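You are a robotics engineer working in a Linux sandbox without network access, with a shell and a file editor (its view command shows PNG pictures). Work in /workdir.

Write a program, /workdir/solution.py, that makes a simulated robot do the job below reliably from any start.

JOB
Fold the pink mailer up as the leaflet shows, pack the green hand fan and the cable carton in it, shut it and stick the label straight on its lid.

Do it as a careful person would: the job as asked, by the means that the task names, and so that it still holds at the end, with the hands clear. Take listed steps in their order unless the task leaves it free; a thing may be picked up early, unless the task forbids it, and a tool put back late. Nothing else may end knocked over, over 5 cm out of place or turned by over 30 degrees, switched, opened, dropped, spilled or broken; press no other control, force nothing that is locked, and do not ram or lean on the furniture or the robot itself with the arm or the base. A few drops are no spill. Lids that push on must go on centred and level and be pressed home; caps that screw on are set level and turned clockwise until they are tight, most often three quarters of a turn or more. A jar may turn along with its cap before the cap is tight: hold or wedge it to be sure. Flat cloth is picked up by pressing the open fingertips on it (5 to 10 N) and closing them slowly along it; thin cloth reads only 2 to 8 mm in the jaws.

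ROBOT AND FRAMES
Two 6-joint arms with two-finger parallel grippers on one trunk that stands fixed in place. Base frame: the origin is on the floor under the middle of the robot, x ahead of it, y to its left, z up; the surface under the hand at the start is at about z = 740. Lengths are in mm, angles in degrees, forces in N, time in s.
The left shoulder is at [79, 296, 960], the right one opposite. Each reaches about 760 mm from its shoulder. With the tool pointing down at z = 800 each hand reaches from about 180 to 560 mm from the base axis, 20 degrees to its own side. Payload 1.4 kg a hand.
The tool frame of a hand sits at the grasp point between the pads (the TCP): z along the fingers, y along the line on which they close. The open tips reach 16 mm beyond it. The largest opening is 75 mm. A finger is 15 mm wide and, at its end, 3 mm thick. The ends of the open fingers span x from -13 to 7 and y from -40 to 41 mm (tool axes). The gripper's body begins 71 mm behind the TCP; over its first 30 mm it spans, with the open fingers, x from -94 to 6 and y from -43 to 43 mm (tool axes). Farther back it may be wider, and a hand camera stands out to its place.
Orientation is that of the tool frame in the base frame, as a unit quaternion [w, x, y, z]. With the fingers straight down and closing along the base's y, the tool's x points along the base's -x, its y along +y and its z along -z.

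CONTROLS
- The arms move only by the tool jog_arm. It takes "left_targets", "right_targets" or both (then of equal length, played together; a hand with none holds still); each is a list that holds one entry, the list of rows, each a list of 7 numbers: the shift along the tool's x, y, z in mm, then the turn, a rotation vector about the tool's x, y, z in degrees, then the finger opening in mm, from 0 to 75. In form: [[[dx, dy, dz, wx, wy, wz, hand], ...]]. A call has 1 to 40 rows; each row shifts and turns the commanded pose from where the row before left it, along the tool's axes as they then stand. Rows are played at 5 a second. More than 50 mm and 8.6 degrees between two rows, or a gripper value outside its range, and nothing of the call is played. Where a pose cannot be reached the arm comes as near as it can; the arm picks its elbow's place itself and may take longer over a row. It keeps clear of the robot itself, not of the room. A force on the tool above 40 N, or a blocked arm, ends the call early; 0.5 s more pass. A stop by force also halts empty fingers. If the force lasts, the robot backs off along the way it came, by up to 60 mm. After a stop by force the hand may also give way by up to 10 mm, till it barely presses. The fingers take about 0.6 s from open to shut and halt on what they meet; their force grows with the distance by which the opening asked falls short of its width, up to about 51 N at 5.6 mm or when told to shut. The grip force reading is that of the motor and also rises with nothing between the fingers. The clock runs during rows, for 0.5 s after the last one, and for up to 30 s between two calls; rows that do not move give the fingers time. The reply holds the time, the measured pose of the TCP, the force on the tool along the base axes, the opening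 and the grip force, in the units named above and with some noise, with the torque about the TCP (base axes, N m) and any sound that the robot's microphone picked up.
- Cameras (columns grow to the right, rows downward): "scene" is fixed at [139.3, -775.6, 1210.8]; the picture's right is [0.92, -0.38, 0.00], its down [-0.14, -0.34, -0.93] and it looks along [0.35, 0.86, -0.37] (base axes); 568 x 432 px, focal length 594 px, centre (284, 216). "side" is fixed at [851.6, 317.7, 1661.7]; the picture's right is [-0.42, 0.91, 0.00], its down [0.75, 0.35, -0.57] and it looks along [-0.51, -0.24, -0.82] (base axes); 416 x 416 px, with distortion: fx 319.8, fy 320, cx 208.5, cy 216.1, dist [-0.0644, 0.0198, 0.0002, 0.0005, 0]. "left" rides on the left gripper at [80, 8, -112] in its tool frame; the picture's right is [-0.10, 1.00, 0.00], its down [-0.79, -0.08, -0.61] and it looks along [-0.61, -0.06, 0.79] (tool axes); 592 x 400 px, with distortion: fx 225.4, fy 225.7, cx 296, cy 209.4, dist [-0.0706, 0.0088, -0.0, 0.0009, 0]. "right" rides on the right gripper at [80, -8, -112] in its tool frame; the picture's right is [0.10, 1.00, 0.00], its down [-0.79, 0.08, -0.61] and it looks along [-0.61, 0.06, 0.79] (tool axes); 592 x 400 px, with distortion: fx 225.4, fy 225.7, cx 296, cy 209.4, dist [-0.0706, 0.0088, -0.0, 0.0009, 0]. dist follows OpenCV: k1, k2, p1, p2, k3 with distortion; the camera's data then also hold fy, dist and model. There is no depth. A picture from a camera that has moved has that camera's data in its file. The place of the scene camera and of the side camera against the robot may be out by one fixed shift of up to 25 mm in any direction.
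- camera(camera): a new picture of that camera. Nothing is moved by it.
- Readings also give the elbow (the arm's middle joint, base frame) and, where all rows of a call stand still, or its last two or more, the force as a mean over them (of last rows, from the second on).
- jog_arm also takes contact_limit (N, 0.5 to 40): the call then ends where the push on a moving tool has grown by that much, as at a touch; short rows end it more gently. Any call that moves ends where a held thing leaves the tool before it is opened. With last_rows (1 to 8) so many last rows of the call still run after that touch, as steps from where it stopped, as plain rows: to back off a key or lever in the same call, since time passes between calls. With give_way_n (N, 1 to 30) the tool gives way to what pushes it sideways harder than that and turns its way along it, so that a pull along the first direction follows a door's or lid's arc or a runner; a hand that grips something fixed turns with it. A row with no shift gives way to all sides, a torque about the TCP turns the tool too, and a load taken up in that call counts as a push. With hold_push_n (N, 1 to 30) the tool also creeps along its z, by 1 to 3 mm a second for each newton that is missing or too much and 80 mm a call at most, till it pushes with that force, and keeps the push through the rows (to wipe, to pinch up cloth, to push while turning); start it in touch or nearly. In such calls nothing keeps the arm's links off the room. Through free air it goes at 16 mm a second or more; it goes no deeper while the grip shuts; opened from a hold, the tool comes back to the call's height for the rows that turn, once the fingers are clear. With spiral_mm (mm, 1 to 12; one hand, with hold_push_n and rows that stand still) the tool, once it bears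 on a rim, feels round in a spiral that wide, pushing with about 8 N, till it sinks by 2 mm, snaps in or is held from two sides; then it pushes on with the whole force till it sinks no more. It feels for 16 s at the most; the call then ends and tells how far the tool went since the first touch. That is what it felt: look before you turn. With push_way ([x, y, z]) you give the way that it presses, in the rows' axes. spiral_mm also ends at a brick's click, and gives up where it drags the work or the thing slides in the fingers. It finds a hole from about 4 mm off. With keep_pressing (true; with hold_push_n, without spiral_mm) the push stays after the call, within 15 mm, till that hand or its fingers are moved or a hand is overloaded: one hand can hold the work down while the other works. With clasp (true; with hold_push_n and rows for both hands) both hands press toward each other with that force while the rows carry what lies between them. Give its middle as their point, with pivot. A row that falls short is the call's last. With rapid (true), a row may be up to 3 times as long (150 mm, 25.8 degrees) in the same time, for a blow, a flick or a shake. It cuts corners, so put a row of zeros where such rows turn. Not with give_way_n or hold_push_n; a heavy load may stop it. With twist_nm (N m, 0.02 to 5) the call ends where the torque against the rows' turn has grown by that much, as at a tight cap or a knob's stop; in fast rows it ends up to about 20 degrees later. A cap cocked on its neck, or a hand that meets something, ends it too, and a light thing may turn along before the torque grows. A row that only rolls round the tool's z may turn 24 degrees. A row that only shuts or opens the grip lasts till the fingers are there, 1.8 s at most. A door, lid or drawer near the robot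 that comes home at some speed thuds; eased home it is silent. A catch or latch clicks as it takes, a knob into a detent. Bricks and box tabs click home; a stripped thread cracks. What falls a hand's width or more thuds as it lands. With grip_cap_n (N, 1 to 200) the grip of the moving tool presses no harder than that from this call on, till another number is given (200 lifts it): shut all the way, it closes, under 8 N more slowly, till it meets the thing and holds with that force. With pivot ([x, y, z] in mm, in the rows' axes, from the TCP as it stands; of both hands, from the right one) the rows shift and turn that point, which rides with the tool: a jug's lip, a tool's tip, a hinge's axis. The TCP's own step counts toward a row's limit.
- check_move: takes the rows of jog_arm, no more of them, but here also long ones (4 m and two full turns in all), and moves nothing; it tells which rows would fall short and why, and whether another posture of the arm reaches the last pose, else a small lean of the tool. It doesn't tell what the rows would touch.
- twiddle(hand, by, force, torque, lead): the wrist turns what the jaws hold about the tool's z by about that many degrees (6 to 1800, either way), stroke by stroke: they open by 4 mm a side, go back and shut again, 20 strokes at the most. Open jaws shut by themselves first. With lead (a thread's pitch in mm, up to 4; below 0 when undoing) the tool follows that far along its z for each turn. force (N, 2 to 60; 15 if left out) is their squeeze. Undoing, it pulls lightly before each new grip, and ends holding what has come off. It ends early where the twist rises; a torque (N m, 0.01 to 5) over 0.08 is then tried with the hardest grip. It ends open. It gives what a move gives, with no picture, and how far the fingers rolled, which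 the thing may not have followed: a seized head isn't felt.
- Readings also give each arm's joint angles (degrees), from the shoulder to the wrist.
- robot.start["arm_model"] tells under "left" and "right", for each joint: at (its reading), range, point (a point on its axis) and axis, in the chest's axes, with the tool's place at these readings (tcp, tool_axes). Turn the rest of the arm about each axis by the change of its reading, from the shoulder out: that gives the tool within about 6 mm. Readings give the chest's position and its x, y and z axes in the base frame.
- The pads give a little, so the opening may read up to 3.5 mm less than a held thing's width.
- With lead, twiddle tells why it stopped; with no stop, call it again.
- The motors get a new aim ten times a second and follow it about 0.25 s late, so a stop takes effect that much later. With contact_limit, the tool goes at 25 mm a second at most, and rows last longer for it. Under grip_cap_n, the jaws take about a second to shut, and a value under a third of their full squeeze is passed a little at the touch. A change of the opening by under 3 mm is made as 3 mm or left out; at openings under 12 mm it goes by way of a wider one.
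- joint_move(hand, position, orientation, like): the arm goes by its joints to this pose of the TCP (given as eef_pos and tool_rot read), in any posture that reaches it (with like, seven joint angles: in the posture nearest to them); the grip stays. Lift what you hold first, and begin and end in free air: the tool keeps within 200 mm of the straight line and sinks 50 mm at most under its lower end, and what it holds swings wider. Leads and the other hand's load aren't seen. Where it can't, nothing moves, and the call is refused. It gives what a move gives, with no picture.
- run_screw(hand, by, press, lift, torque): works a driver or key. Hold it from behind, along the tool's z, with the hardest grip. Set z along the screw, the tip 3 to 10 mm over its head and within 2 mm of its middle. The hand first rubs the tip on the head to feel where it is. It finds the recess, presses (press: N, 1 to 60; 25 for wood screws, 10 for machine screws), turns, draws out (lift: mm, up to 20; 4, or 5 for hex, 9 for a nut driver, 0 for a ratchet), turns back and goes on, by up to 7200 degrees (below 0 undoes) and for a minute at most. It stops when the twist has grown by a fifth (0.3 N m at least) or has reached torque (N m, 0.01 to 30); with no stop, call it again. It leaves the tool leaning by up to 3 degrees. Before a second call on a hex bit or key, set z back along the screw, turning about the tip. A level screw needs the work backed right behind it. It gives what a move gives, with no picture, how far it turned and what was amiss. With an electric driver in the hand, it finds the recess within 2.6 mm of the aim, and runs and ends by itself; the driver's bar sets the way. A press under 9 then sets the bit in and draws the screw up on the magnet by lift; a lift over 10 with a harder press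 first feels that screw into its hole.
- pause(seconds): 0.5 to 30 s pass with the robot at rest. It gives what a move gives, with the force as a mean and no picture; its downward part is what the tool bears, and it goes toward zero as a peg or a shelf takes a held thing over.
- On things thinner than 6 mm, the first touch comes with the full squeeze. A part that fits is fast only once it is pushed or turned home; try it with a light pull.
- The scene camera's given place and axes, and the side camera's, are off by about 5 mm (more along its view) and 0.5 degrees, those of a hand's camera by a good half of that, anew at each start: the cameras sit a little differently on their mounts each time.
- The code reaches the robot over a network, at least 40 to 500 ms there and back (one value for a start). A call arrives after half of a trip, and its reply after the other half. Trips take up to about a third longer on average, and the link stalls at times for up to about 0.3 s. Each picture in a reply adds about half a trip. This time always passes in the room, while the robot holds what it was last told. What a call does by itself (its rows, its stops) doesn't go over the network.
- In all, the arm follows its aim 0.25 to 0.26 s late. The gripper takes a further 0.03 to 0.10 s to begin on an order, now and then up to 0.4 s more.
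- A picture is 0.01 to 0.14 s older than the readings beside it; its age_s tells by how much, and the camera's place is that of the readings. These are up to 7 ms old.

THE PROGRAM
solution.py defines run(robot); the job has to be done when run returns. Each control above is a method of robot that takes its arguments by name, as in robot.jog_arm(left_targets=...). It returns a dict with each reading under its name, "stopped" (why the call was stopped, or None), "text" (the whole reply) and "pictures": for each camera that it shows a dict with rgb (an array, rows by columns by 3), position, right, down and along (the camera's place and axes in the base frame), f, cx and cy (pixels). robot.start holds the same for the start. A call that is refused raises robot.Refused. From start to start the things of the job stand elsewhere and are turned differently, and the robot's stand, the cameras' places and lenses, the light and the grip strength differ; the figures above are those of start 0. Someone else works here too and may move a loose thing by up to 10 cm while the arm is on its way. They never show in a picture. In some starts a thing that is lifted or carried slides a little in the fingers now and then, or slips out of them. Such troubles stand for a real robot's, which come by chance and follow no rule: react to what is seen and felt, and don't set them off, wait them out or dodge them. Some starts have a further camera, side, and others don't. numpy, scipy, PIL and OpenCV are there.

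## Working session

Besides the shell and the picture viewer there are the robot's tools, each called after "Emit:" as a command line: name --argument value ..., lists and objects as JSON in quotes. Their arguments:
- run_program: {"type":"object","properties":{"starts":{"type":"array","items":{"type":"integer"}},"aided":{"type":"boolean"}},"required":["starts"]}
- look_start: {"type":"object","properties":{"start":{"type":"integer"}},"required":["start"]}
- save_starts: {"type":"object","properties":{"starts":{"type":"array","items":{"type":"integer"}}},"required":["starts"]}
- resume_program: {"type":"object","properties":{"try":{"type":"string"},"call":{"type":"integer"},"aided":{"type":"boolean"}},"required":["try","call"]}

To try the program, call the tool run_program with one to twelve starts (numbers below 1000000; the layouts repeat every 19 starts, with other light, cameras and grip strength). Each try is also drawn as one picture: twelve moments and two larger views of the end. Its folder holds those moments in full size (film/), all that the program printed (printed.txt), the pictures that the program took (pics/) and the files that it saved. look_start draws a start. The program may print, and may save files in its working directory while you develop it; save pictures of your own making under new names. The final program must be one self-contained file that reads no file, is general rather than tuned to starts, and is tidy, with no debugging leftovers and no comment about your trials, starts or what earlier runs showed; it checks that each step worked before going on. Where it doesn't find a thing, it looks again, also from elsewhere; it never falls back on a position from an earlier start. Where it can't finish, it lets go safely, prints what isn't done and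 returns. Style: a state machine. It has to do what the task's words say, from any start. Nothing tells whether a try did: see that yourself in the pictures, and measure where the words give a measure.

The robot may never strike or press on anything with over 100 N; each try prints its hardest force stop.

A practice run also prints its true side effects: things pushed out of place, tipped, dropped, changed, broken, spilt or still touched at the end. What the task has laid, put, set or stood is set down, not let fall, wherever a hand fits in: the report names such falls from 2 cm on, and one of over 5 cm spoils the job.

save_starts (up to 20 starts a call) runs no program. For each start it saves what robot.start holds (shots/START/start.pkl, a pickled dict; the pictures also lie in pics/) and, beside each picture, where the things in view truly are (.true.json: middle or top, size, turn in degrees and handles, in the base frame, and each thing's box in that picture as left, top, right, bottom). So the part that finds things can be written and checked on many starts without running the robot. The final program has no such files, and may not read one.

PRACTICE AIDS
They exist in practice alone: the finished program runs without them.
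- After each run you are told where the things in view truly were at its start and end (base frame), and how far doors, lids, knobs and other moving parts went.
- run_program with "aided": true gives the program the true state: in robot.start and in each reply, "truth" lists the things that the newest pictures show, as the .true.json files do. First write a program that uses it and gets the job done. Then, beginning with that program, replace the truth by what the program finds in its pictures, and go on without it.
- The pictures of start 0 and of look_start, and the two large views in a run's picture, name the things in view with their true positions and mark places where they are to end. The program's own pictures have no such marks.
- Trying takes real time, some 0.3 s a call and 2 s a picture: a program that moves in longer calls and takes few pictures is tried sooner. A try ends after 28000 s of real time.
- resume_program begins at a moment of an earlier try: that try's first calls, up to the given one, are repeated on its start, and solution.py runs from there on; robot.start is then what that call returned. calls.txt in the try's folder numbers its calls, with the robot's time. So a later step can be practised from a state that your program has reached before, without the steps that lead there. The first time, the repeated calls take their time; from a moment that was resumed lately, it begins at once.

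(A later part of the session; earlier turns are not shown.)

Emit:
resume_program --try "runs/018_start2" --call 16 --aided true

```text
start 2: the program ran to its end; ended at 52 s after 17 calls; force stops 0; side effects: mb is still touched; picture: runs/020_start2/film.png
truly, at the start (base frame, mm): pink mailer middle [318.0, -10.0, 741.0], turned -92.0 degrees; green hand fan middle [248.0, 391.0, 761.0], turned -166.0 degrees; pink mailer inside top [322.0, -10.0, 743.0], turned -92.0 degrees; cable carton middle [532.0, 304.0, 749.0], turned -173.0 degrees; label middle [503.0, -377.0, 815.0], turned -97.0 degrees; pink mailer left inner wall middle [325.0, 222.0, 741.0], turned to 0.0 degrees (shut 90.0, open 0.0); pink mailer left wall top middle [324.0, 182.0, 741.0], turned to 0.0 degrees (shut 90.0, open 0.0); pink mailer left outer wall middle [322.0, 141.0, 741.0], turned to 0.0 degrees (shut 90.0, open 0.0); pink mailer left back ear middle [420.0, 125.0, 741.0], turned to 0.0 degrees (shut 90.0, open 0.0); pink mailer right front ear middle [216.0, -144.0, 741.0], turned to -0.0 degrees (shut 90.0, open 0.0); pink mailer right outer wall middle [313.0, -160.0, 741.0], turned to -0.0 degrees (shut 90.0, open 0.0); pink mailer left front ear middle [224.0, 131.0, 741.0], turned to -0.0 degrees (shut 90.0, open 0.0); pink mailer front wall middle [219.0, -7.0, 741.0], turned to 0.0 degrees (shut 90.0, open 0.0); pink mailer right wall top middle [312.0, -201.0, 741.0], turned to 0.0 degrees (shut 90.0, open 0.0); pink mailer right back ear middle [412.0, -150.0, 741.0], turned to 0.0 degrees (shut 90.0, open 0.0); pink mailer right inner wall middle [311.0, -242.0, 741.0], turned to 0.0 degrees (shut 90.0, open 0.0)
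truly, at the end (base frame, mm): pink mailer middle [319.0, -2.0, 741.0], turned -92.0 degrees; green hand fan middle [248.0, 391.0, 761.0], turned -166.0 degrees; pink mailer inside top [323.0, -3.0, 743.0], turned -92.0 degrees; cable carton middle [532.0, 304.0, 749.0], turned -173.0 degrees; label middle [503.0, -377.0, 815.0], turned -97.0 degrees; pink mailer right outer wall middle [313.0, -153.0, 742.0], turned to 0.0 degrees (shut 90.0, open 0.0); pink mailer left back ear middle [421.0, 123.0, 761.0], turned to 44.9 degrees (shut 90.0, open 0.0); pink mailer front wall middle [220.0, 1.0, 742.0], turned to 0.1 degrees (shut 90.0, open 0.0); pink mailer left inner wall middle [327.0, 229.0, 742.0], turned to -0.0 degrees (shut 90.0, open 0.0); pink mailer left wall top middle [326.0, 189.0, 742.0], turned to -0.0 degrees (shut 90.0, open 0.0); pink mailer right front ear middle [216.0, -136.0, 742.0], turned to 0.0 degrees (shut 90.0, open 0.0); pink mailer back wall middle [418.0, -6.0, 741.0], turned to 0.0 degrees (shut 90.0, open 0.0); pink mailer left outer wall middle [324.0, 148.0, 742.0], turned to 0.0 degrees (shut 90.0, open 0.0); pink mailer right back ear middle [411.0, -144.0, 742.0], turned to 0.0 degrees (shut 90.0, open 0.0); pink mailer right wall top middle [312.0, -194.0, 742.0], turned to 0.0 degrees (shut 90.0, open 0.0); pink mailer left lid wing middle [520.0, 120.0, 742.0], turned to 0.0 degrees (shut 90.0, open 0.0)
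truly, parts that move: pink mailer left inner wall turns from 90 (shut) to 0 (open) degrees: 0 at the start, 0 to 0 on the way, -0 at the end; pink mailer left wall top turns from 90 (shut) to 0 (open) degrees: 0 at the start, 0 to 0 on the way, -0 at the end; pink mailer left outer wall turns from 90 (shut) to 0 (open) degrees: 0 at the start, 0 to 0 on the way, 0 at the end; pink mailer left back ear turns from 90 (shut) to 0 (open) degrees: 0 at the start, 0 to 89.6 on the way, 44.9 at the end; pink mailer right front ear turns from 90 (shut) to 0 (open) degrees: -0 at the start, -0 to -0 on the way, 0 at the end; pink mailer right outer wall turns from 90 (shut) to 0 (open) degrees: -0 at the start, -0 to -0 on the way, 0 at the end; pink mailer left front ear turns from 90 (shut) to 0 (open) degrees: -0 at the start, -0 to -0 on the way, -0 at the end; pink mailer front wall turns from 90 (shut) to 0 (open) degrees: 0 at the start, 0 to 0.1 on the way, 0.1 at the end
#17 push l[ 98 124   6] e[ 0 43 -3] F[1 9 5] w75 [318.0, -9.0, 741.0, -2.0, 0]
#18 lift l[ 98 124  18] e[  0  44 -14] F[ 2  5 -2] w75 bearL=11 back=0
#19 lift l[ 98 119  32] e[  0  44 -11] F[0 8 1] w75 bearL=26 back=0
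#20 lift l[ 98 113  42] e[ 0 42 -8] F[0 7 2] w75 bearL=38 back=0
#21 lift l[ 98 105  51] e[ 0 39 -5] F[1 6 4] w75 bearL=50 back=0
#22 off l[ 99 226  68] e[ 1  1 -2] F[ 1  0 -1] w0 bearL=25 back=0
#23 low l[102 179   5] e[ 2 -1  0] F[0 0 1] w0 bearL=25 back=0 lid=-0 wingL=-0
#24 wedge l[115 115   4] e[-1  5  1] F[0 2 1] w0 bearL=58 back=0 lid=-0 wingL=0
#25 30 l[109 119  17] e[  0  13 -14] F[ 3  2 -3] w0 bearL=61 back=5 lid=-0 wingL=0
#26 60 l[ 93 114  43] e[ 4  8 -7] F[ 2  1 -2] w0 bearL=89 back=0 lid=-0 wingL=0
#28 dip l[115 117  10] e[-1  1 -1] F[-2  1  1] w0 bearL=64 back=0 lid=-0 wingL=0
#29 away l[ 94 217  55] e[-6 -3 -5] F[ 0 -2 -2] w0 bearL=46 back=0 lid=-0 wingL=0
#30 drag r[ -8 -55   1] e[  2 -45  31] F[ -2 -10  22] w0 [318.0, -10.0, 741.0, -2.0, 0]
#31 drag r[ -8 -59   1] e[ 2  1 31] F[-3 -1 25] w0 [318.0, -10.0, 741.0, -2.0, 0]
#32 drag r[ -9 -45   2] e[  1 -35  14] F[ 1 -6 13] w0 [319.0, -3.0, 741.0, -2.0, 0]
#33 drag r[ -9 -49   3] e[ 1 11 15] F[-1  2 11] w0 [319.0, -2.0, 741.0, -2.0, 0]
```

```bash
cd /workdir; ls; cat b.sh; ls src tmp runs
```

```text
b.sh
pics
runs
shots
solution.py
src
start0
tmp
cd /workdir; cat src/kin.py src/est.py > tmp/lib.py; cat src/kin.py src/est.py src/dev2.py src/$1.py > solution.py; python3 tmp/dry.py 2>&1 | tail -12
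runs:
002_start0
003_start0
004_start1
004_start2
005_start2
006_start2
007_start2
008_start2
009_start2
010_start2
011_start2
012_start2
013_start2
014_start2
015_start2
016_start2
017_start21
017_start40
018_start2
019_start2
020_start2

src:
dev0.py
dev2.py
devbot.py
e1.py
e2.py
e3.py
e4.py
e5.py
e6.py
e7.py
e8.py
e9.py
est.py
flat.py
kin.py

tmp:
a.png
b.png
ba.py
cal.pkl
cal1.py
cal2.py
cal3.py
dry.py
fing.py
geo.py
handview.py
kinfit.py
lib.py
log.pkl
o.txt
probe.pkl
probe.py
rect.py
servo.py
shape.py
sheet.py
summ.py
t1.py
templ.png
test_est.py
tmpl.py
tops.py
view.py
```

```bash
cd /workdir; cat src/kin.py; cat src/est.py
```

```text
import numpy as np, cv2, pickle, time
from scipy.spatial.transform import Rotation as Rot
from scipy.optimize import least_squares
from scipy.ndimage import map_coordinates
np.set_printoptions(suppress=True, precision=1, linewidth=200)
H=('left','right')
SIDE={'left':1,'right':-1}
DOWN=np.diag([-1.,1,-1])
LIM=np.array([[-148,173],[-88,118],[2,175],[-88,88],[2,178],[-118,118]],float)
def q2R(q): return Rot.from_quat([q[1],q[2],q[3],q[0]]).as_matrix()
def rot(ax,deg):
    if isinstance(ax,str):
        c,s=np.cos(np.radians(deg)),np.sin(np.radians(deg))
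        return np.array({'x':[[1,0,0],[0,c,-s],[0,s,c]],'y':[[c,0,s],[0,1,0],[-s,0,c]],'z':[[c,-s,0],[s,c,0],[0,0,1]]}[ax],float)
    ax=np.asarray(ax,float); return cv2.Rodrigues(ax/np.linalg.norm(ax)*np.radians(deg))[0]
def rv(R): return np.degrees(Rot.from_matrix(R).as_rotvec())
def vr(v): return cv2.Rodrigues(np.radians(np.asarray(v,float)))[0]
def T4(R=np.eye(3),p=(0,0,0)):
    T=np.eye(4); T[:3,:3]=R; T[:3,3]=p; return T
def inv(T): return T4(T[:3,:3].T,-T[:3,:3].T@T[:3,3])
def app(T,P): return np.asarray(P,float)@T[:3,:3].T+T[:3,3]
WRIST=np.array([44.1,0,165.8])
def chain(h,q):
    s=-SIDE[h]; out=[]
    R=rot('z',s*q[0]); p=np.array([60,-300*s,960.]); out.append((p,s*R[:,2],R))
    p=p+R@[20.1,0,0]; R=R@rot('y',q[1]); out.append((p,R[:,1],R))
    p=p+R@[0,0,264]; R=R@rot('y',q[2]); out.append((p,R[:,1],R))
    p=p+R@[-60,0,244.9]; R=R@rot('y',q[3]); out.append((p,R[:,1],R))
    p=p+R@[0,0,74.4]; R=R@rot('x',s*(q[4]-90)); out.append((p,s*R[:,0],R))
    R=R@rot('z',s*q[5]); out.append((p,s*R[:,2],R))
    return out,T4(R,p+R@WRIST)
def fk(h,q): return chain(h,q)[1]
def ik(h,T):
    s=-SIDE[h]; R=T[:3,:3]; W=T[:3,3]-R@WRIST-[60,-300*s,960]
    az=np.degrees(np.arctan2(W[1],W[0])); M=rot('z',-az)@R
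    phi=np.arctan2(M[0,2],M[2,2])%(2*np.pi); yaw=np.degrees(np.arcsin(np.clip(-M[1,2],-1,1))); roll=np.degrees(np.arctan2(M[1,0],M[1,1]))
    r=np.hypot(W[0],W[1])-20.1-74.4*np.sin(phi); z=W[2]-74.4*np.cos(phi)
    L=np.hypot(60,244.9); c=(r*r+z*z-264**2-L*L)/(2*264*L)
    e=np.arccos(np.clip(c,-1,1)); q1=np.degrees(np.arctan2(r,z)-np.arctan2(L*np.sin(e),264+L*np.cos(e))); q2=np.degrees(e+np.arctan2(60,244.9))
    if c>1: q2-=(c-1)*500
    return np.array([s*az,q1,q2,np.degrees(phi)-q1-q2,90+s*yaw,s*roll])
def margin(q): return min((q-LIM[:,0]).min(),(LIM[:,1]-q).min(),q[2]-22)
def joints(r,h): return np.delete(np.array(r[h+'_joint angles'],float),2)
def readT(r,h): return T4(q2R(r[h+'_tool_rot']),r[h+'_eef_pos'])
def lerpT(A,B,t): return T4(A[:3,:3]@vr(t*rv(A[:3,:3].T@B[:3,:3])),A[:3,3]+t*(B[:3,3]-A[:3,3]))
def camT(pic):
    U,_,V=np.linalg.svd(np.array([pic['right'],pic['down'],pic['along']]).T); return T4(U@V,pic['position'])
def project(pic,Q):
    z=np.maximum(Q[...,2],1e-3); x=np.clip(Q[...,0]/z,-2.2,2.2); y=np.clip(Q[...,1]/z,-2.2,2.2)
    if 'dist' in pic:
        k1,k2,p1,p2,k3=pic['dist']; r2=x*x+y*y; f=1+k1*r2+k2*r2*r2+k3*r2**3
        x,y=x*f+2*p1*x*y+p2*(r2+2*x*x),y*f+p1*(r2+2*y*y)+2*p2*x*y
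    return np.stack([pic['f']*x+pic['cx'],pic.get('fy',pic['f'])*y+pic['cy']],-1)
TABLE=740.; CARD=3.
# panel: parent, hinge point, hinge axis, outline (flat), flags: which edges are cut
def _panels():
    P={}
    def add(name,parent,pt,ax,poly,folds):
        poly=np.array(poly,float); e=np.roll(poly,-1,0)-poly
        sgn=np.sign(np.sum(poly[:,0]*e[:,1]-poly[:,1]*e[:,0]))
        P[name]=dict(parent=parent,pt=np.array([*pt,CARD/2]),ax=np.array([*ax,0.]),poly=poly,sgn=sgn,folds=folds)
    sym=lambda half:half+[(x,-y) for x,y in half[::-1]]
    add('base',None,(0,0),(0,1),sym([(-61.5,113.3),(61.5,113.3)]),(0,1,2,3))
    add('front','base',(-61.5,0),(0,1),sym([(-126,4),(-130,9),(-136.5,10.7),(-136.5,110),(-61.5,110)]),(3,4,5))
    add('back','base',(61.5,0),(0,-1),sym([(61.5,110),(136.5,110)]),(0,1,2,3))
    add('lid','back',(136.5,0),(0,-1),sym([(136.5,102),(256.5,102)]),(0,1,2,3))
    add('tuck','lid',(256.5,0),(0,-1),sym([(256.5,97.6),(305,97.6),(314,95.8),(320,91.5),(324,85.5),(325.8,77)]),(11,))
    for n,s in (('L',1),('R',-1)):
        m=lambda poly:[(x,y*s) for x,y in poly]
        ear=[(64.3,110),(64.3,164),(67,167),(118.5,167),(132,143),(134.5,110)]
        add('fear'+n,'front',(0,110*s),(s,0),m([(-x,y) for x,y in ear]),(5,))
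        add('bear'+n,'back',(0,110*s),(s,0),m(ear),(5,))
        add('wing'+n,'lid',(0,102*s),(s,0),m([(139,102),(139.5,112),(143,122),(154.6,139.3),(174.3,156.7),(191,168),(228.5,168),(250,102)]),(7,))
        add('outer'+n,'base',(0,113.3*s),(s,0),m([(-63.2,113.3),(-63.2,188.3),(63.2,188.3),(63.2,113.3)]),(1,3))
        add('top'+n,'outer'+n,(0,188.3*s),(s,0),m([(-59.3,188.3),(-59.3,195.3),(59.3,195.3),(59.3,188.3)]),(1,3))
        add('inner'+n,'top'+n,(0,195.3*s),(s,0),m([(-59.2,195.3),(-56.4,267),(-44,267),(-42,270),(-22,270),(-20,267),(20,267),(22,270),(42,270),(44,267),(56.4,267),(59.2,195.3)]),(11,))
    return P
PANELS=_panels(); NAMES=list(PANELS); HINGES=NAMES[1:]
def panel_poses(B,ang):
    T={'base':B}
    for n in HINGES:
        p=PANELS[n]; R=rot(p['ax'],ang[n]); T[n]=T[p['parent']]@T4(R,p['pt']-R@p['pt'])
    return T
def ancestors(n): return [] if n=='base' else [n]+ancestors(PANELS[n]['parent'])
def _samples():
    P=[];N=[];K=[];F=[]
    for k,n in enumerate(NAMES):
        p=PANELS[n]; poly=p['poly']
        for e,(a,b) in enumerate(zip(poly,np.roll(poly,-1,0))):
            L=np.linalg.norm(b-a)
            if L<6 or (n[:5]=='inner' and e in (3,7)): continue
            nrm=np.array([(b-a)[1],-(b-a)[0]])/L*p['sgn']
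            for t in np.linspace(3/L,1-3/L,max(1,int(L/4.5))): P.append([*(a+t*(b-a)),0]);N.append([*nrm,0]);K.append(k);F.append(e in p['folds'])
    return np.array(P),np.array(N),np.array(K),np.array(F)
SP,SN,SK,SF=_samples()
MOUNT={'left':T4(np.array([[-0.0975,-0.7872,-0.609],[0.9952,-0.0772,-0.0595],[-0.0002,-0.612,0.7909]]),[80,8,-112]),
       'right':T4(np.array([[0.0975,-0.7872,-0.609],[0.9952,0.0772,0.0595],[0.0002,-0.612,0.7909]]),[80,-8,-112])}
for _h in H:
    _U,_,_V=np.linalg.svd(MOUNT[_h][:3,:3]); MOUNT[_h][:3,:3]=_U@_V
FINGER=np.array([[-45.1,0,-41.2],[-10.3,0,10.1],[6.8,0,13.2],[6.8,2.25,13.2],[7.2,6.65,-13.7],[7.8,23.1,-55]])
def finger_samples(w):
    P=[];D=[]
    for s in (1,-1):
        for a,ts in ((0,np.linspace(.35,.9,6) if w>20 else []),(2,[.5,.5]),(3,np.linspace(.12,.85,7)),(4,np.linspace(.08,.85,12))):
            d=FINGER[a+1]-FINGER[a]
            for t in ts: P.append((FINGER[a]+t*d+[0,w/2,0])*[1,s,1]); D.append(d/np.linalg.norm(d)*[s,1,s])
    return np.array(P),np.array(D)
def gravity_torque(h,q):
    ch,_=chain(h,q); ms=[0,1.2,1.0,.45,.35,.9]; off=[[0,0,0],[0,0,130],[-50,0,120],[0,0,55],[0,0,5],[5,0,70]]
    com=np.array([p+R@o for (p,_,R),o in zip(ch,off)]); out=np.zeros(6)
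    for j in range(1,5):
        d=((com[j:]-ch[j][0])*np.array(ms[j:])[:,None]).sum(0); a=ch[j][1]; out[j]=9.81e-3*(d[0]*a[1]-d[1]*a[0])
    return out
def edge_search(img,u,nn,rad):
    """strongest fall of img along nn"""
    ts=np.arange(-rad-3,rad+3.1,.25); q=u[:,None]+ts[None,:,None]*nn[:,None]
    v=map_coordinates(img,[q[...,1],q[...,0]],order=1,cval=np.nan)
    g=np.nan_to_num(v[:,:-8]-v[:,8:]); k=g[:,8:-8].argmax(1)+8; I=np.arange(len(k))
    kk=k[:,None]+np.arange(-5,6); w=np.maximum(g[I[:,None],kk]-.4*g[I,k][:,None],0)+1e-9
    off=(ts[4:-4][kk]*w).sum(1)/w.sum(1)
    return u+off[:,None]*nn,g[I,k],v[I,k-4],v[I,k+12]
def normals2d(pic,Q,D):
    u=project(pic,Q); t=project(pic,Q+D)-u; nn=t[:,::-1]*[1,-1]
    return u,nn/(np.linalg.norm(nn,axis=1)[:,None]+1e-9)
def pinkness(rgb):
    f=rgb.astype(np.float32); return f[...,0]-f[...,1]
def twist(A,B):
    D=B@inv(A); w=cv2.Rodrigues(D[:3,:3])[0].ravel(); return np.r_[w,D[:3,3]]
def inside(poly,p):
    a=poly[None]; b=np.roll(poly,-1,0)[None]; x,y=p[:,:1],p[:,1:2]
    with np.errstate(all='ignore'):
        return (((a[...,1]>y)!=(b[...,1]>y))&(x<a[...,0]+(y-a[...,1])*(b[...,0]-a[...,0])/(b[...,1]-a[...,1]))).sum(1)%2==1
class Est:
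    ARM={'left':slice(0,21),'right':slice(21,42)}; BOX=slice(42,48); ANG=slice(48,48+len(HINGES))
    def __init__(s):
        s.x=np.zeros(s.ANG.stop); sd=np.zeros(len(s.x))+1e-3
        for h in H:
            s.x[s.ARM[h]][17:]=[.04,.1,.6,1.05]
            sd[s.ARM[h]]=[1.5,1.5,1.5,3,3,2.5]+[.25]*3+[2,2,4]+[8,8,4,.7,.7]+[.04,.06,.25,.3]
        s.P=np.diag(sd**2)
    def idx(s,n): return s.ANG.start+HINGES.index(n)
    def loosen(s,i,sd,val=None):
        s.P[i,:]=0; s.P[:,i]=0; s.P[i,i]=sd**2
        if val is not None: s.x[i]=val
    def box(s,x=None):
        b=(s.x if x is None else x)[s.BOX]; return T4(rot('z',b[2])@vr([b[4],b[5],0]),[b[0],b[1],TABLE+b[3]])
    def angles(s,x=None): return dict(zip(HINGES,(s.x if x is None else x)[s.ANG]))
    def _base(s,h,a):
        R=vr([a[15],a[16],0]); p=np.array([60,300*SIDE[h],960.]); return T4(R,p-R@p+a[12:15])
    def true(s,h,T,x=None):
        a=(s.x if x is None else x)[s.ARM[h]]; q=ik(h,T)
        return s._base(h,a)@fk(h,q+a[:6]+np.r_[0,a[17:],0]*gravity_torque(h,q))
    def command(s,h,T):
        a=s.x[s.ARM[h]]; q=ik(h,inv(s._base(h,a))@T)-a[:6]; k=np.r_[0,a[17:],0]
        return fk(h,q-k*gravity_torque(h,q-k*gravity_torque(h,q)))
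    def mount(s,h,x=None):
        a=(s.x if x is None else x)[s.ARM[h]]; return MOUNT[h]@T4(vr(a[6:9]),a[9:12])
    def camera(s,h,T,x=None): return s.true(h,T,x)@s.mount(h,x)
    def update(s,h,T,w,pic,radii=(10,7,5,3,3),x0=None,fingers=True):
        n=len(s.x); pk=pinkness(pic['rgb']); grey=-pic['rgb'].astype(np.float32).mean(2)
        Pi=np.zeros((n+6,n+6)); Pi[:n,:n]=np.linalg.inv(s.P); Pi[n:,n:]=np.diag(1/np.array([.12]*3+[.7,.7,.5])**2)
        prior=np.r_[s.x,np.zeros(6)]; z=prior.copy()
        if x0 is not None: z[:n]=x0
        def cam(z):
            Tt=s.true(h,T,z); return T4(vr(z[n:n+3])@Tt[:3,:3],Tt[:3,3]+z[n+3:])@s.mount(h,z)
        def diff(f,idx):
            A=f(z); out=np.zeros((6,n+6))
            for i in idx: d=z.copy(); d[i]+=.01; out[:,i]=twist(A,f(d))/.01
            return out
        def wrench(C,P,nn):
            Ci=inv(C); u=project(pic,app(Ci,P)); g=np.stack([((project(pic,app(Ci,P+.1*e))-u)*nn).sum(1)/.1 for e in np.eye(3)],1)
            return np.c_[np.cross(P,g),g],u
        ai=np.arange(n)[s.ARM[h]]
        Jc=diff(cam,np.r_[ai,n:n+6]); Jm=diff(lambda z:s.mount(h,z),ai[6:12])
        for rad in radii:
            C=cam(z); Tp=panel_poses(s.box(z),s.angles(z)); Jb=diff(s.box,np.arange(n)[s.BOX])
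            A=np.array([Tp[k] for k in NAMES])[SK]; R=A[:,:3,:3]
            P=np.einsum('nij,nj->ni',R,SP+[0,0,CARD/2])+A[:,:3,3]; up=R[:,:,2]; N=np.einsum('nij,nj->ni',R,SN)
            face=np.sign(((C[:3,3]-P)*up).sum(1)); P=P+up*face[:,None]*CARD/2
            Ci=inv(C); Q=app(Ci,P); u,nn=normals2d(pic,Q,np.cross(N,up)@C[:3,:3]); nn*=np.sign(((project(pic,app(Ci,P+N))-u)*nn).sum(1))[:,None]
            tg,g,vi,vo=edge_search(pk,u,nn,rad)
            ok=(g>25)&(vo<-8)&(vi>18)&(Q[:,2]>20)&~SF
            W,_=wrench(C,P[ok],nn[ok]); r=((u-tg)*nn).sum(1)[ok]; J=W@(Jb-Jc)
            for j in HINGES:
                p=PANELS[j]; ax=Tp[j][:3,:3]@p['ax']; tw=np.radians(np.r_[ax,-np.cross(ax,app(Tp[j],p['pt']))])
                J[:,s.idx(j)]=(W@tw)*np.array([j in ancestors(k) for k in NAMES])[SK[ok]]
            sig=np.full(len(r),max(.8,rad/4)); used=ok.sum()
            if fingers:
                FPt,FD=finger_samples(w); Mt=s.mount(h,z); u2,n2=normals2d(pic,app(inv(Mt),FPt),FD@Mt[:3,:3])
                t2,g2,_,_=edge_search(grey,u2,n2,min(rad,8)); out=t2+2.5*n2
                k2=(g2>30)&(map_coordinates(pk,[out[:,1],out[:,0]],order=1)>18)
                W2,_=wrench(Mt,FPt[k2],n2[k2]); r=np.r_[r,((u2-t2)*n2).sum(1)[k2]]; J=np.r_[J,-W2@Jm]; sig=np.r_[sig,np.full(k2.sum(),max(.6,rad/4))]
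            dz=np.zeros(n+6)
            for _ in range(4):
                wt=1/(sig**2+(r+J@dz)**2); Hs=J.T@(J*wt[:,None])+Pi
                dz=-np.linalg.solve(Hs,J.T@(r*wt)+Pi@(z-prior))
            z=z+dz
        s.x=z[:n]; s.P=np.linalg.inv(Hs)[:n,:n]; s.cam=cam(z); s.noise=z[n:]
        return used,np.median(np.abs(r+J@dz)) if len(r) else 9
def blank_template(a,step):
    T=np.zeros((int(720/step),)*2,np.uint8)
    for p in PANELS.values(): cv2.fillPoly(T,[np.int32(((p['poly']@rot('z',a)[:2,:2].T)[:,::-1]+360)/step*16)],1,shift=4)
    return T
def find_blank(pic,C,yaws,step=4.):
    pk=pinkness(pic['rgb']); X,Y=np.meshgrid(np.arange(-200,1000,step),np.arange(-700,700,step),indexing='ij')
    Q=app(inv(C),np.stack([X,Y,X*0+TABLE+CARD],-1)); uv=project(pic,Q).astype(np.float32)
    r=cv2.remap(np.where(pk>18,1,np.where(pk<-12,-1,0)).astype(np.float32),uv[...,0],uv[...,1],cv2.INTER_LINEAR)
    r*=(np.exp(-np.linalg.norm(Q,axis=-1)/250)*(Q[...,2]>30)).astype(np.float32); best=None
    for a in yaws:
        m=cv2.matchTemplate(r,blank_template(a,step).astype(np.float32),cv2.TM_CCORR); i,j=np.unravel_index(m.argmax(),m.shape)
        if best is None or m[i,j]>best[0]: best=(m[i,j],X[i,j]+360,Y[i,j]+360,a)
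    return np.array(best[1:],float),best[0]/max(1e-6,r[r>0].sum())
```

```bash
cd /workdir; cat src/dev2.py; cat tmp/dry.py; cat tmp/shape.py; cat tmp/view.py
```

```text
import copy,os,glob
TIP=np.array([0,0,16.])
def ori(z,x):
    z=np.array(z,float); z/=np.linalg.norm(z); x=np.array(x,float); x=x-z*(x@z); x/=np.linalg.norm(x); return np.c_[x,np.cross(z,x),z]
def lean(tail,deg,cam):
    "tool leaning by deg, its tail toward azimuth tail; camera toward azimuth cam when upright"
    return rot('z',tail)@rot('y',deg)@rot('z',cam-180-tail)@DOWN
def W(p,R,g=0,at=TIP): return T4(R,np.array(p,float)-R@np.array(at,float)),g
def sind(a): return np.sin(np.radians(a))
def cosd(a): return np.cos(np.radians(a))
class Bot:
    def __init__(s,robot,resume=None):
        s.r=robot; s.last=robot.start; s.log=[]; s.n=0; s.E=Est(); s.ang=s.E.angles(); s.tbox=None
        s.T={h:readT(robot.start,h) for h in H}
        s.g={h:min(75.,max(0,robot.start[h+'_width'])) for h in H}
        if resume:
            l=[l for l in pickle.load(open(glob.glob(f'/workdir/runs/{resume[0]}*')[0]+'/log.pkl','rb')) if l['n']==resume[1]][-1]
            s.n=l['n']; s.E.x,s.E.P=l['x'],l['P']; s.ang=l.get('ang',s.ang); s.tbox=l.get('tbox')
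            for h in H: s.T[h],s.g[h]=l['cmd'][h]
    def cmd(s,h,U): return s.E.command(h,s.E.box()@U)
    def pose(s,h): return inv(s.E.box())@s.E.true(h,s.T[h])
    def where(s,h,at=TIP): return app(inv(s.E.box())@s.E.true(h,readT(s.last,h)),at)
    def go(s,left=None,right=None,speed=35,turn=8,joint=False,**kw):
        ways={h:[(s.T[h],s.g[h])]+[(s.cmd(h,U),g) for U,g in w] for h,w in (('left',left),('right',right)) if w}
        paths={h:[] for h in ways}
        for k in range(max(map(len,ways.values()))-1):
            seg={h:(w[min(k,len(w)-1)][0],*w[min(k+1,len(w)-1)]) for h,w in ways.items()}
            f=lambda h,t:fk(h,ik(h,seg[h][0])*(1-t)+ik(h,seg[h][1])*t) if joint else lerpT(seg[h][0],seg[h][1],t)
            for n in range(1,300):
                Ts={h:[f(h,i/n) for i in range(n+1)] for h in ways}
                if all(np.linalg.norm(a[:3,3]-b[:3,3])<speed and np.linalg.norm(rv(a[:3,:3].T@b[:3,:3]))<turn for h in ways for a,b in zip(Ts[h],Ts[h][1:])): break
            for h in ways: paths[h]+=[(T,seg[h][2]) for T in Ts[h][1:]]
        return s.play(paths,**kw)
    def play(s,paths,tag='',show=None,**kw):
        n=max(map(len,paths.values()))
        for i in range(0,n,40):
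            rows={}
            for h,path in paths.items():
                rows[h]=[]
                for T,g in path[i:i+40]:
                    if margin(ik(h,T))<0: raise RuntimeError(f'LIMIT {tag} {h} {ik(h,T)}')
                    D=inv(s.T[h])@T; rows[h].append([*map(float,D[:3,3]),*map(float,rv(D[:3,:3])),float(g)]); s.T[h]=T; s.g[h]=g
            s.last=s.r.jog_arm(**{h+'_targets':[rows[h]] for h in rows},**kw); s.n+=1
            s.rec(tag)
            ex=[x for x in s.last['text'].split('\n') if ': ' in x and not x.startswith(('left_','right_','time','chest','left joints','right joints')) or ': ' not in x]
            if s.last['stopped'] or ex: print('  NOTE',s.n,s.last['stopped'],ex)
            if s.last['stopped']: break
        if show is not None:
            print('#%d'%s.n,tag,*[f"{h[0]}{s.where(h).round().astype(int)} e{(s.where(h)-app(s.pose(h),TIP)).round().astype(int)} F{np.array(s.last[h+'_ft_force']).round().astype(int)} w{s.last[h+'_width']:.0f}" for h in paths],*[f"{k}={s.ang[k]:.0f}" if k!='box' else s.tbox for k in show.split()])
        return s.last
    def rec(s,tag,**kw):
        tr=s.truth(); s.ang={k:tr[k]['now'] if k in tr else s.ang[k] for k in HINGES}
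        if 'box' in tr: s.tbox=[*tr['box']['centre'],tr['box']['yaw']+90,tr['box']['tilt']]
        s.log.append(dict(tag=tag,n=s.n,x=s.E.x.copy(),P=s.E.P.copy(),ang=s.ang,tbox=s.tbox,cmd={h:(s.T[h].copy(),s.g[h]) for h in H},r={k:v for k,v in s.last.items() if k!='pictures'},**kw))
    def pic(s,cam,tag=''):
        r=s.r.camera(camera=cam); s.n+=1; s.last=dict(s.last,truth=r.get('truth',[])); s.rec(tag,cam=cam,pic=r['pictures'][cam]); return r['pictures'][cam]
    def look(s,h,tag='',loose=None,quiet=False,**kw):
        pic=s.pic(h,tag); before=s.where(h)
        for k in HINGES: s.E.loosen(s.E.idx(k),.3,s.ang[k])
        if loose:
            for k in range(3): s.E.loosen(42+k,loose*[1,1,.3][k])
        out=s.E.update(h,readT(s.last,h),s.last[h+'_width'],pic,**kw); s.rec(tag)
        if not quiet: print('  look',h[0],out[0],'%.2f'%out[1],s.where(h)-before)
    def save(s): pickle.dump(s.log,open('log.pkl','wb'))
    def truth(s):
        sh={'left':'L','right':'R'}; out={}
        for t in s.last.get('truth',[]):
            w=t['name'].replace('pink mailer ','').split()
            k={'front ear':'fear','back ear':'bear','inner wall':'inner','outer wall':'outer','wall top':'top','lid wing':'wing'}.get(' '.join(w[1:]))
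            out[k+sh[w[0]] if k and w[0] in sh else {'pink':'box','green':'fan','cable':'carton'}.get(w[0],w[-1] if w[0]=='label' else w[0])]=t
        return out
    def calibrate(s):
        E=s.E
        for h in H:
            pic=s.r.start['pictures'][h]; T=readT(s.r.start,h); b,sc=find_blank(pic,E.camera(h,T),np.arange(-45,46,3.))
            if h=='left':
                for k in range(3): E.loosen(42+k,[30,30,5][k],b[k])
            x0=E.x.copy(); x0[42:45]=b; E.update(h,T,75,pic,(16,12,8,5,3,3),x0)
        for k in range(3):
            w={}
            for h in H:
                g=SIDE[h]; w[h]=[W(*[((0,150*g,110),lean(90*g,40,180)),((40,170*g,90),lean(0,5,100*g)),((-30,110*g,90),lean(90*g,10,140*g))][k],75)]
            s.go(**w,joint=True,tag='cal')
            for h in H: s.look(h,'cal',quiet=True)
import sys,pickle,numpy as np,os
os.chdir('/workdir/tmp'); sys.path.insert(0,'.')
from shape import arm_parts,pair_dist,box_dist
g={}; exec(open('/workdir/solution.py').read(),g); ik=g['ik']; worst={}
class Fake:
    def __init__(s): s.start=pickle.load(open('/workdir/shots/2/start.pkl','rb')); s.k=0
    def watch_row(s,b,tag): pass
    def __getattr__(s,k): return lambda **kw:dict(s.start,stopped=None,text='time: 0')
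play=g['Bot'].play
def play2(s,paths,tag='',**kw):
    n=max(map(len,paths.values())); w=worst.setdefault(tag,dict(lim=(99,),hand=(999,),plate=(999,),table=(999,)))
    for i in sorted({*range(0,n,3),n-1}):
        st={h:paths[h][i] if h in paths else (s.T[h],s.g[h]) for h in g['H']}
        A={h:arm_parts(h,ik(h,T),gg,s.E.true(h,T)) for h,(T,gg) in st.items()}
        w['hand']=min(w['hand'],pair_dist(A['left'],A['right']))
        for h in paths:
            q=ik(h,st[h][0]); w['lim']=min(w['lim'],(g['margin'](q),h[0],str(q.round())))
            w['plate']=min(w['plate'],*[(box_dist(P,(-200,-450,870),(150,450,920)).min(),h[0],k) for k,P in A[h].items() if k!='upper'])
            w['table']=min(w['table'],*[(P[:,2].min()-740,h[0],k) for k,P in A[h].items() if k[-1]!='0'])
    return play(s,paths,tag=tag,**kw)
g['Bot'].play=play2; g['Bot'].look=lambda s,*a,**k:None; g['Bot'].save=lambda s:None
g['print']=lambda *a,**k:None
try: g['run'](Fake()); print('dry ok')
finally:
    for t,w in worst.items():
        bad=[f"{k} {v[0]:.0f} {' '.join(v[1:])}" for k,v in w.items() if v[0]<dict(lim=4,hand=15,plate=12,table=4)[k]]
        if bad: print(repr(t),'; '.join(bad))
from lib import *
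from scipy.spatial import cKDTree, ConvexHull
def hullpts(V,step):
    V=np.array(V,float); h=ConvexHull(V); out=[]
    for s in h.simplices:
        a,b,c=V[s]; n=int(np.ceil(max(np.linalg.norm(b-a),np.linalg.norm(c-a),np.linalg.norm(c-b))/step))
        out+=[a+(b-a)*i/n+(c-a)*j/n for i in range(n+1) for j in range(n+1-i)]
    out=np.array(out); _,k=np.unique(np.round(out/step*1.2),axis=0,return_index=True); return np.r_[V,out[k]]
def boxv(x,y,z): return [(a,b,c) for a in x for b in y for c in z]
def cyl(p,q,r,n=12):
    p,q=np.array(p,float),np.array(q,float); d=(q-p)/np.linalg.norm(q-p); u=np.cross(d,[.3,.5,.81]); u/=np.linalg.norm(u); v=np.cross(d,u)
    return [e+r*(np.cos(a)*u+np.sin(a)*v) for e in (p,q) for a in np.arange(n)*2*np.pi/n]
FING=[boxv((-8,7),(0,3),(16,))+boxv((-33,7),(0,6.6),(-14,)), boxv((-33,7),(0,6.6),(-14,))+boxv((-68,7),(0,18),(-42,)), boxv((-68,7),(0,18),(-42,))+boxv((-95,7),(0,25),(-52,-60))]
PARTS={'rail':(5,boxv((-95,7),(-46,46),(-57,-82))),'barrel':(5,cyl((-44,0,-82),(-44,0,-195),29)),'boom':(5,boxv((-15,80),(-5,5),(-116,-126))),'cam':(5,[np.array(v)@rot('y',38)+[87,0,-121] for v in boxv((-12,12),(-20,20),(-12,12))]),
 'yawm':(3,cyl((-35,0,74.4),(-97,0,74.4),30)),'pitch':(3,cyl((0,-35,0),(0,35,0),32)+boxv((-60,-30),(-25,25),(60,))),'fore':(2,cyl((-60,0,40),(-60,0,215),36)),'upper':(1,cyl((0,0,0),(0,0,264),42))}
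PP={k:hullpts(v,7) for k,(j,v) in PARTS.items()}; FP=[hullpts(v,3.5) for v in FING]
def arm_parts(h,q,w,T=None,verts=False):
    ch,Tq=chain(h,q); D=np.eye(4) if T is None else T@inv(Tq); out={}
    for k,(j,v) in PARTS.items(): out[k]=app(D@(Tq if j==5 else T4(ch[j][2],ch[j][0])),v if verts else PP[k])
    for s in (1,-1):
        for i in range(3): out[f'f{"+" if s>0 else "-"}{i}']=app(D@Tq,(np.array(FING[i] if verts else FP[i])+[0,w/2,0])*[1,s,1])
    return out
def box_dist(P,lo,hi):
    d=np.maximum(np.array(lo)-P,P-np.array(hi)); return np.linalg.norm(np.maximum(d,0),axis=1)+np.minimum(d.max(1),0)
def pair_dist(A,B):
    kb=list(B); t=cKDTree(np.vstack([B[k] for k in kb])); ib=np.repeat(np.arange(len(kb)),[len(B[k]) for k in kb]); best=(1e9,'','')
    for k,P in A.items():
        d,i=t.query(P,distance_upper_bound=120); j=d.argmin()
        if d[j]<best[0]: best=(d[j],k,kb[ib[i[j]]])
    return best
from shape import *
import sys
def faces_of(V):
    V=np.array(V,float); h=ConvexHull(V); return [V[s] for s in h.simplices]
def scene(B,ang,hands,extra=()):
    F=[]; Tp=panel_poses(B,ang)
    for n in NAMES:
        P=app(Tp[n],np.c_[PANELS[n]['poly'],np.full(len(PANELS[n]['poly']),1.5)]); F.append((P,(170,160,245),True))
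    for h,(q,w,T) in hands.items():
        for k,V in arm_parts(h,q,w,T,True).items():
            if k!='upper': F+=[(f,(200,120,60) if h=='left' else (70,170,70),False) for f in faces_of(V)]
    for V in [boxv((50,150),(-450,450),(870,920)),*extra]: F+=[(f,(110,110,110),False) for f in faces_of(V)]
    return F
def render(F,B,az,el,c=(0,0,70),size=(400,330),sc=.75):
    d=-np.array([np.cos(np.radians(el))*np.cos(np.radians(az)),np.cos(np.radians(el))*np.sin(np.radians(az)),np.sin(np.radians(el))]); r=np.cross(d,[0,0,1]); r/=np.linalg.norm(r); R=np.c_[r,np.cross(d,r),d]
    W,Hh=size; im=np.full((Hh,W,3),235,np.uint8); Z=np.full((Hh,W),1e9)
    for P,col,edge in F:
        Q=(app(inv(B),P)-c)@R*sc+[W/2,Hh/2,0]; n=np.cross(Q-Q.mean(0),np.roll(Q,-1,0)-Q.mean(0)).sum(0); n/=np.linalg.norm(n)+1e-9
        if Q[:,2].mean()<-230*sc and col==(110,110,110): continue
        lo=np.maximum(Q[:,:2].min(0).astype(int)-1,0); hi=np.minimum(Q[:,:2].max(0).astype(int)+2,size)
        if (hi<=lo).any(): continue
        m=np.zeros((hi-lo)[::-1],np.uint8); pts=np.int32((Q[:,:2]-lo)*16); cv2.fillPoly(m,[pts],1,shift=4)
        if edge: cv2.polylines(m,[pts],True,2,1,shift=4)
        x,y=np.meshgrid(np.arange(lo[0],hi[0]),np.arange(lo[1],hi[1])); z=np.clip(Q[0,2]-(n[0]*(x-Q[0,0])+n[1]*(y-Q[0,1]))/(n[2] if abs(n[2])>1e-3 else 1e-3),Q[:,2].min(),Q[:,2].max())-(m==2)*.8
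        s=np.s_[lo[1]:hi[1],lo[0]:hi[0]]; k=(m>0)&(z<Z[s]); Z[s][k]=z[k]
        im[s][k]=np.array(col)*(.55+.45*abs(n@[.3,.5,.81])); im[s][k&(m==2)]=(40,20,90)
    return im
def sheet(ims,cols,f='/workdir/tmp/a.png'):
    ims=list(ims)
    while len(ims)%cols: ims.append(ims[0]*0)
    cv2.imwrite(f,np.vstack([np.hstack(ims[i:i+cols]) for i in range(0,len(ims),cols)]))
if __name__=='__main__':
    import glob
    L=pickle.load(open(glob.glob(f'/workdir/runs/{sys.argv[1]}*')[0]+'/log.pkl','rb')); ns=[int(a) for a in sys.argv[2].split(',')]
    views=eval(sys.argv[3]); kw=eval('dict(%s)'%sys.argv[4]) if len(sys.argv)>4 else {}; E=Est(); ims=[]
    for v in views:
        for n in ns:
            l=[l for l in L if l['n']==n][-1]; E.x=l['x']; hands={}
            for h in H: T=readT(l['r'],h); hands[h]=(ik(h,T),l['r'][h+'_width'],E.true(h,T))
            im=render(scene(E.box(),l.get('ang',E.angles()),hands),E.box(),*v,**kw); cv2.putText(im,f"{n} {l['tag']}",(4,14),0,.5,(0,0,0),1); ims.append(im)
    sheet(ims,len(ns))
```

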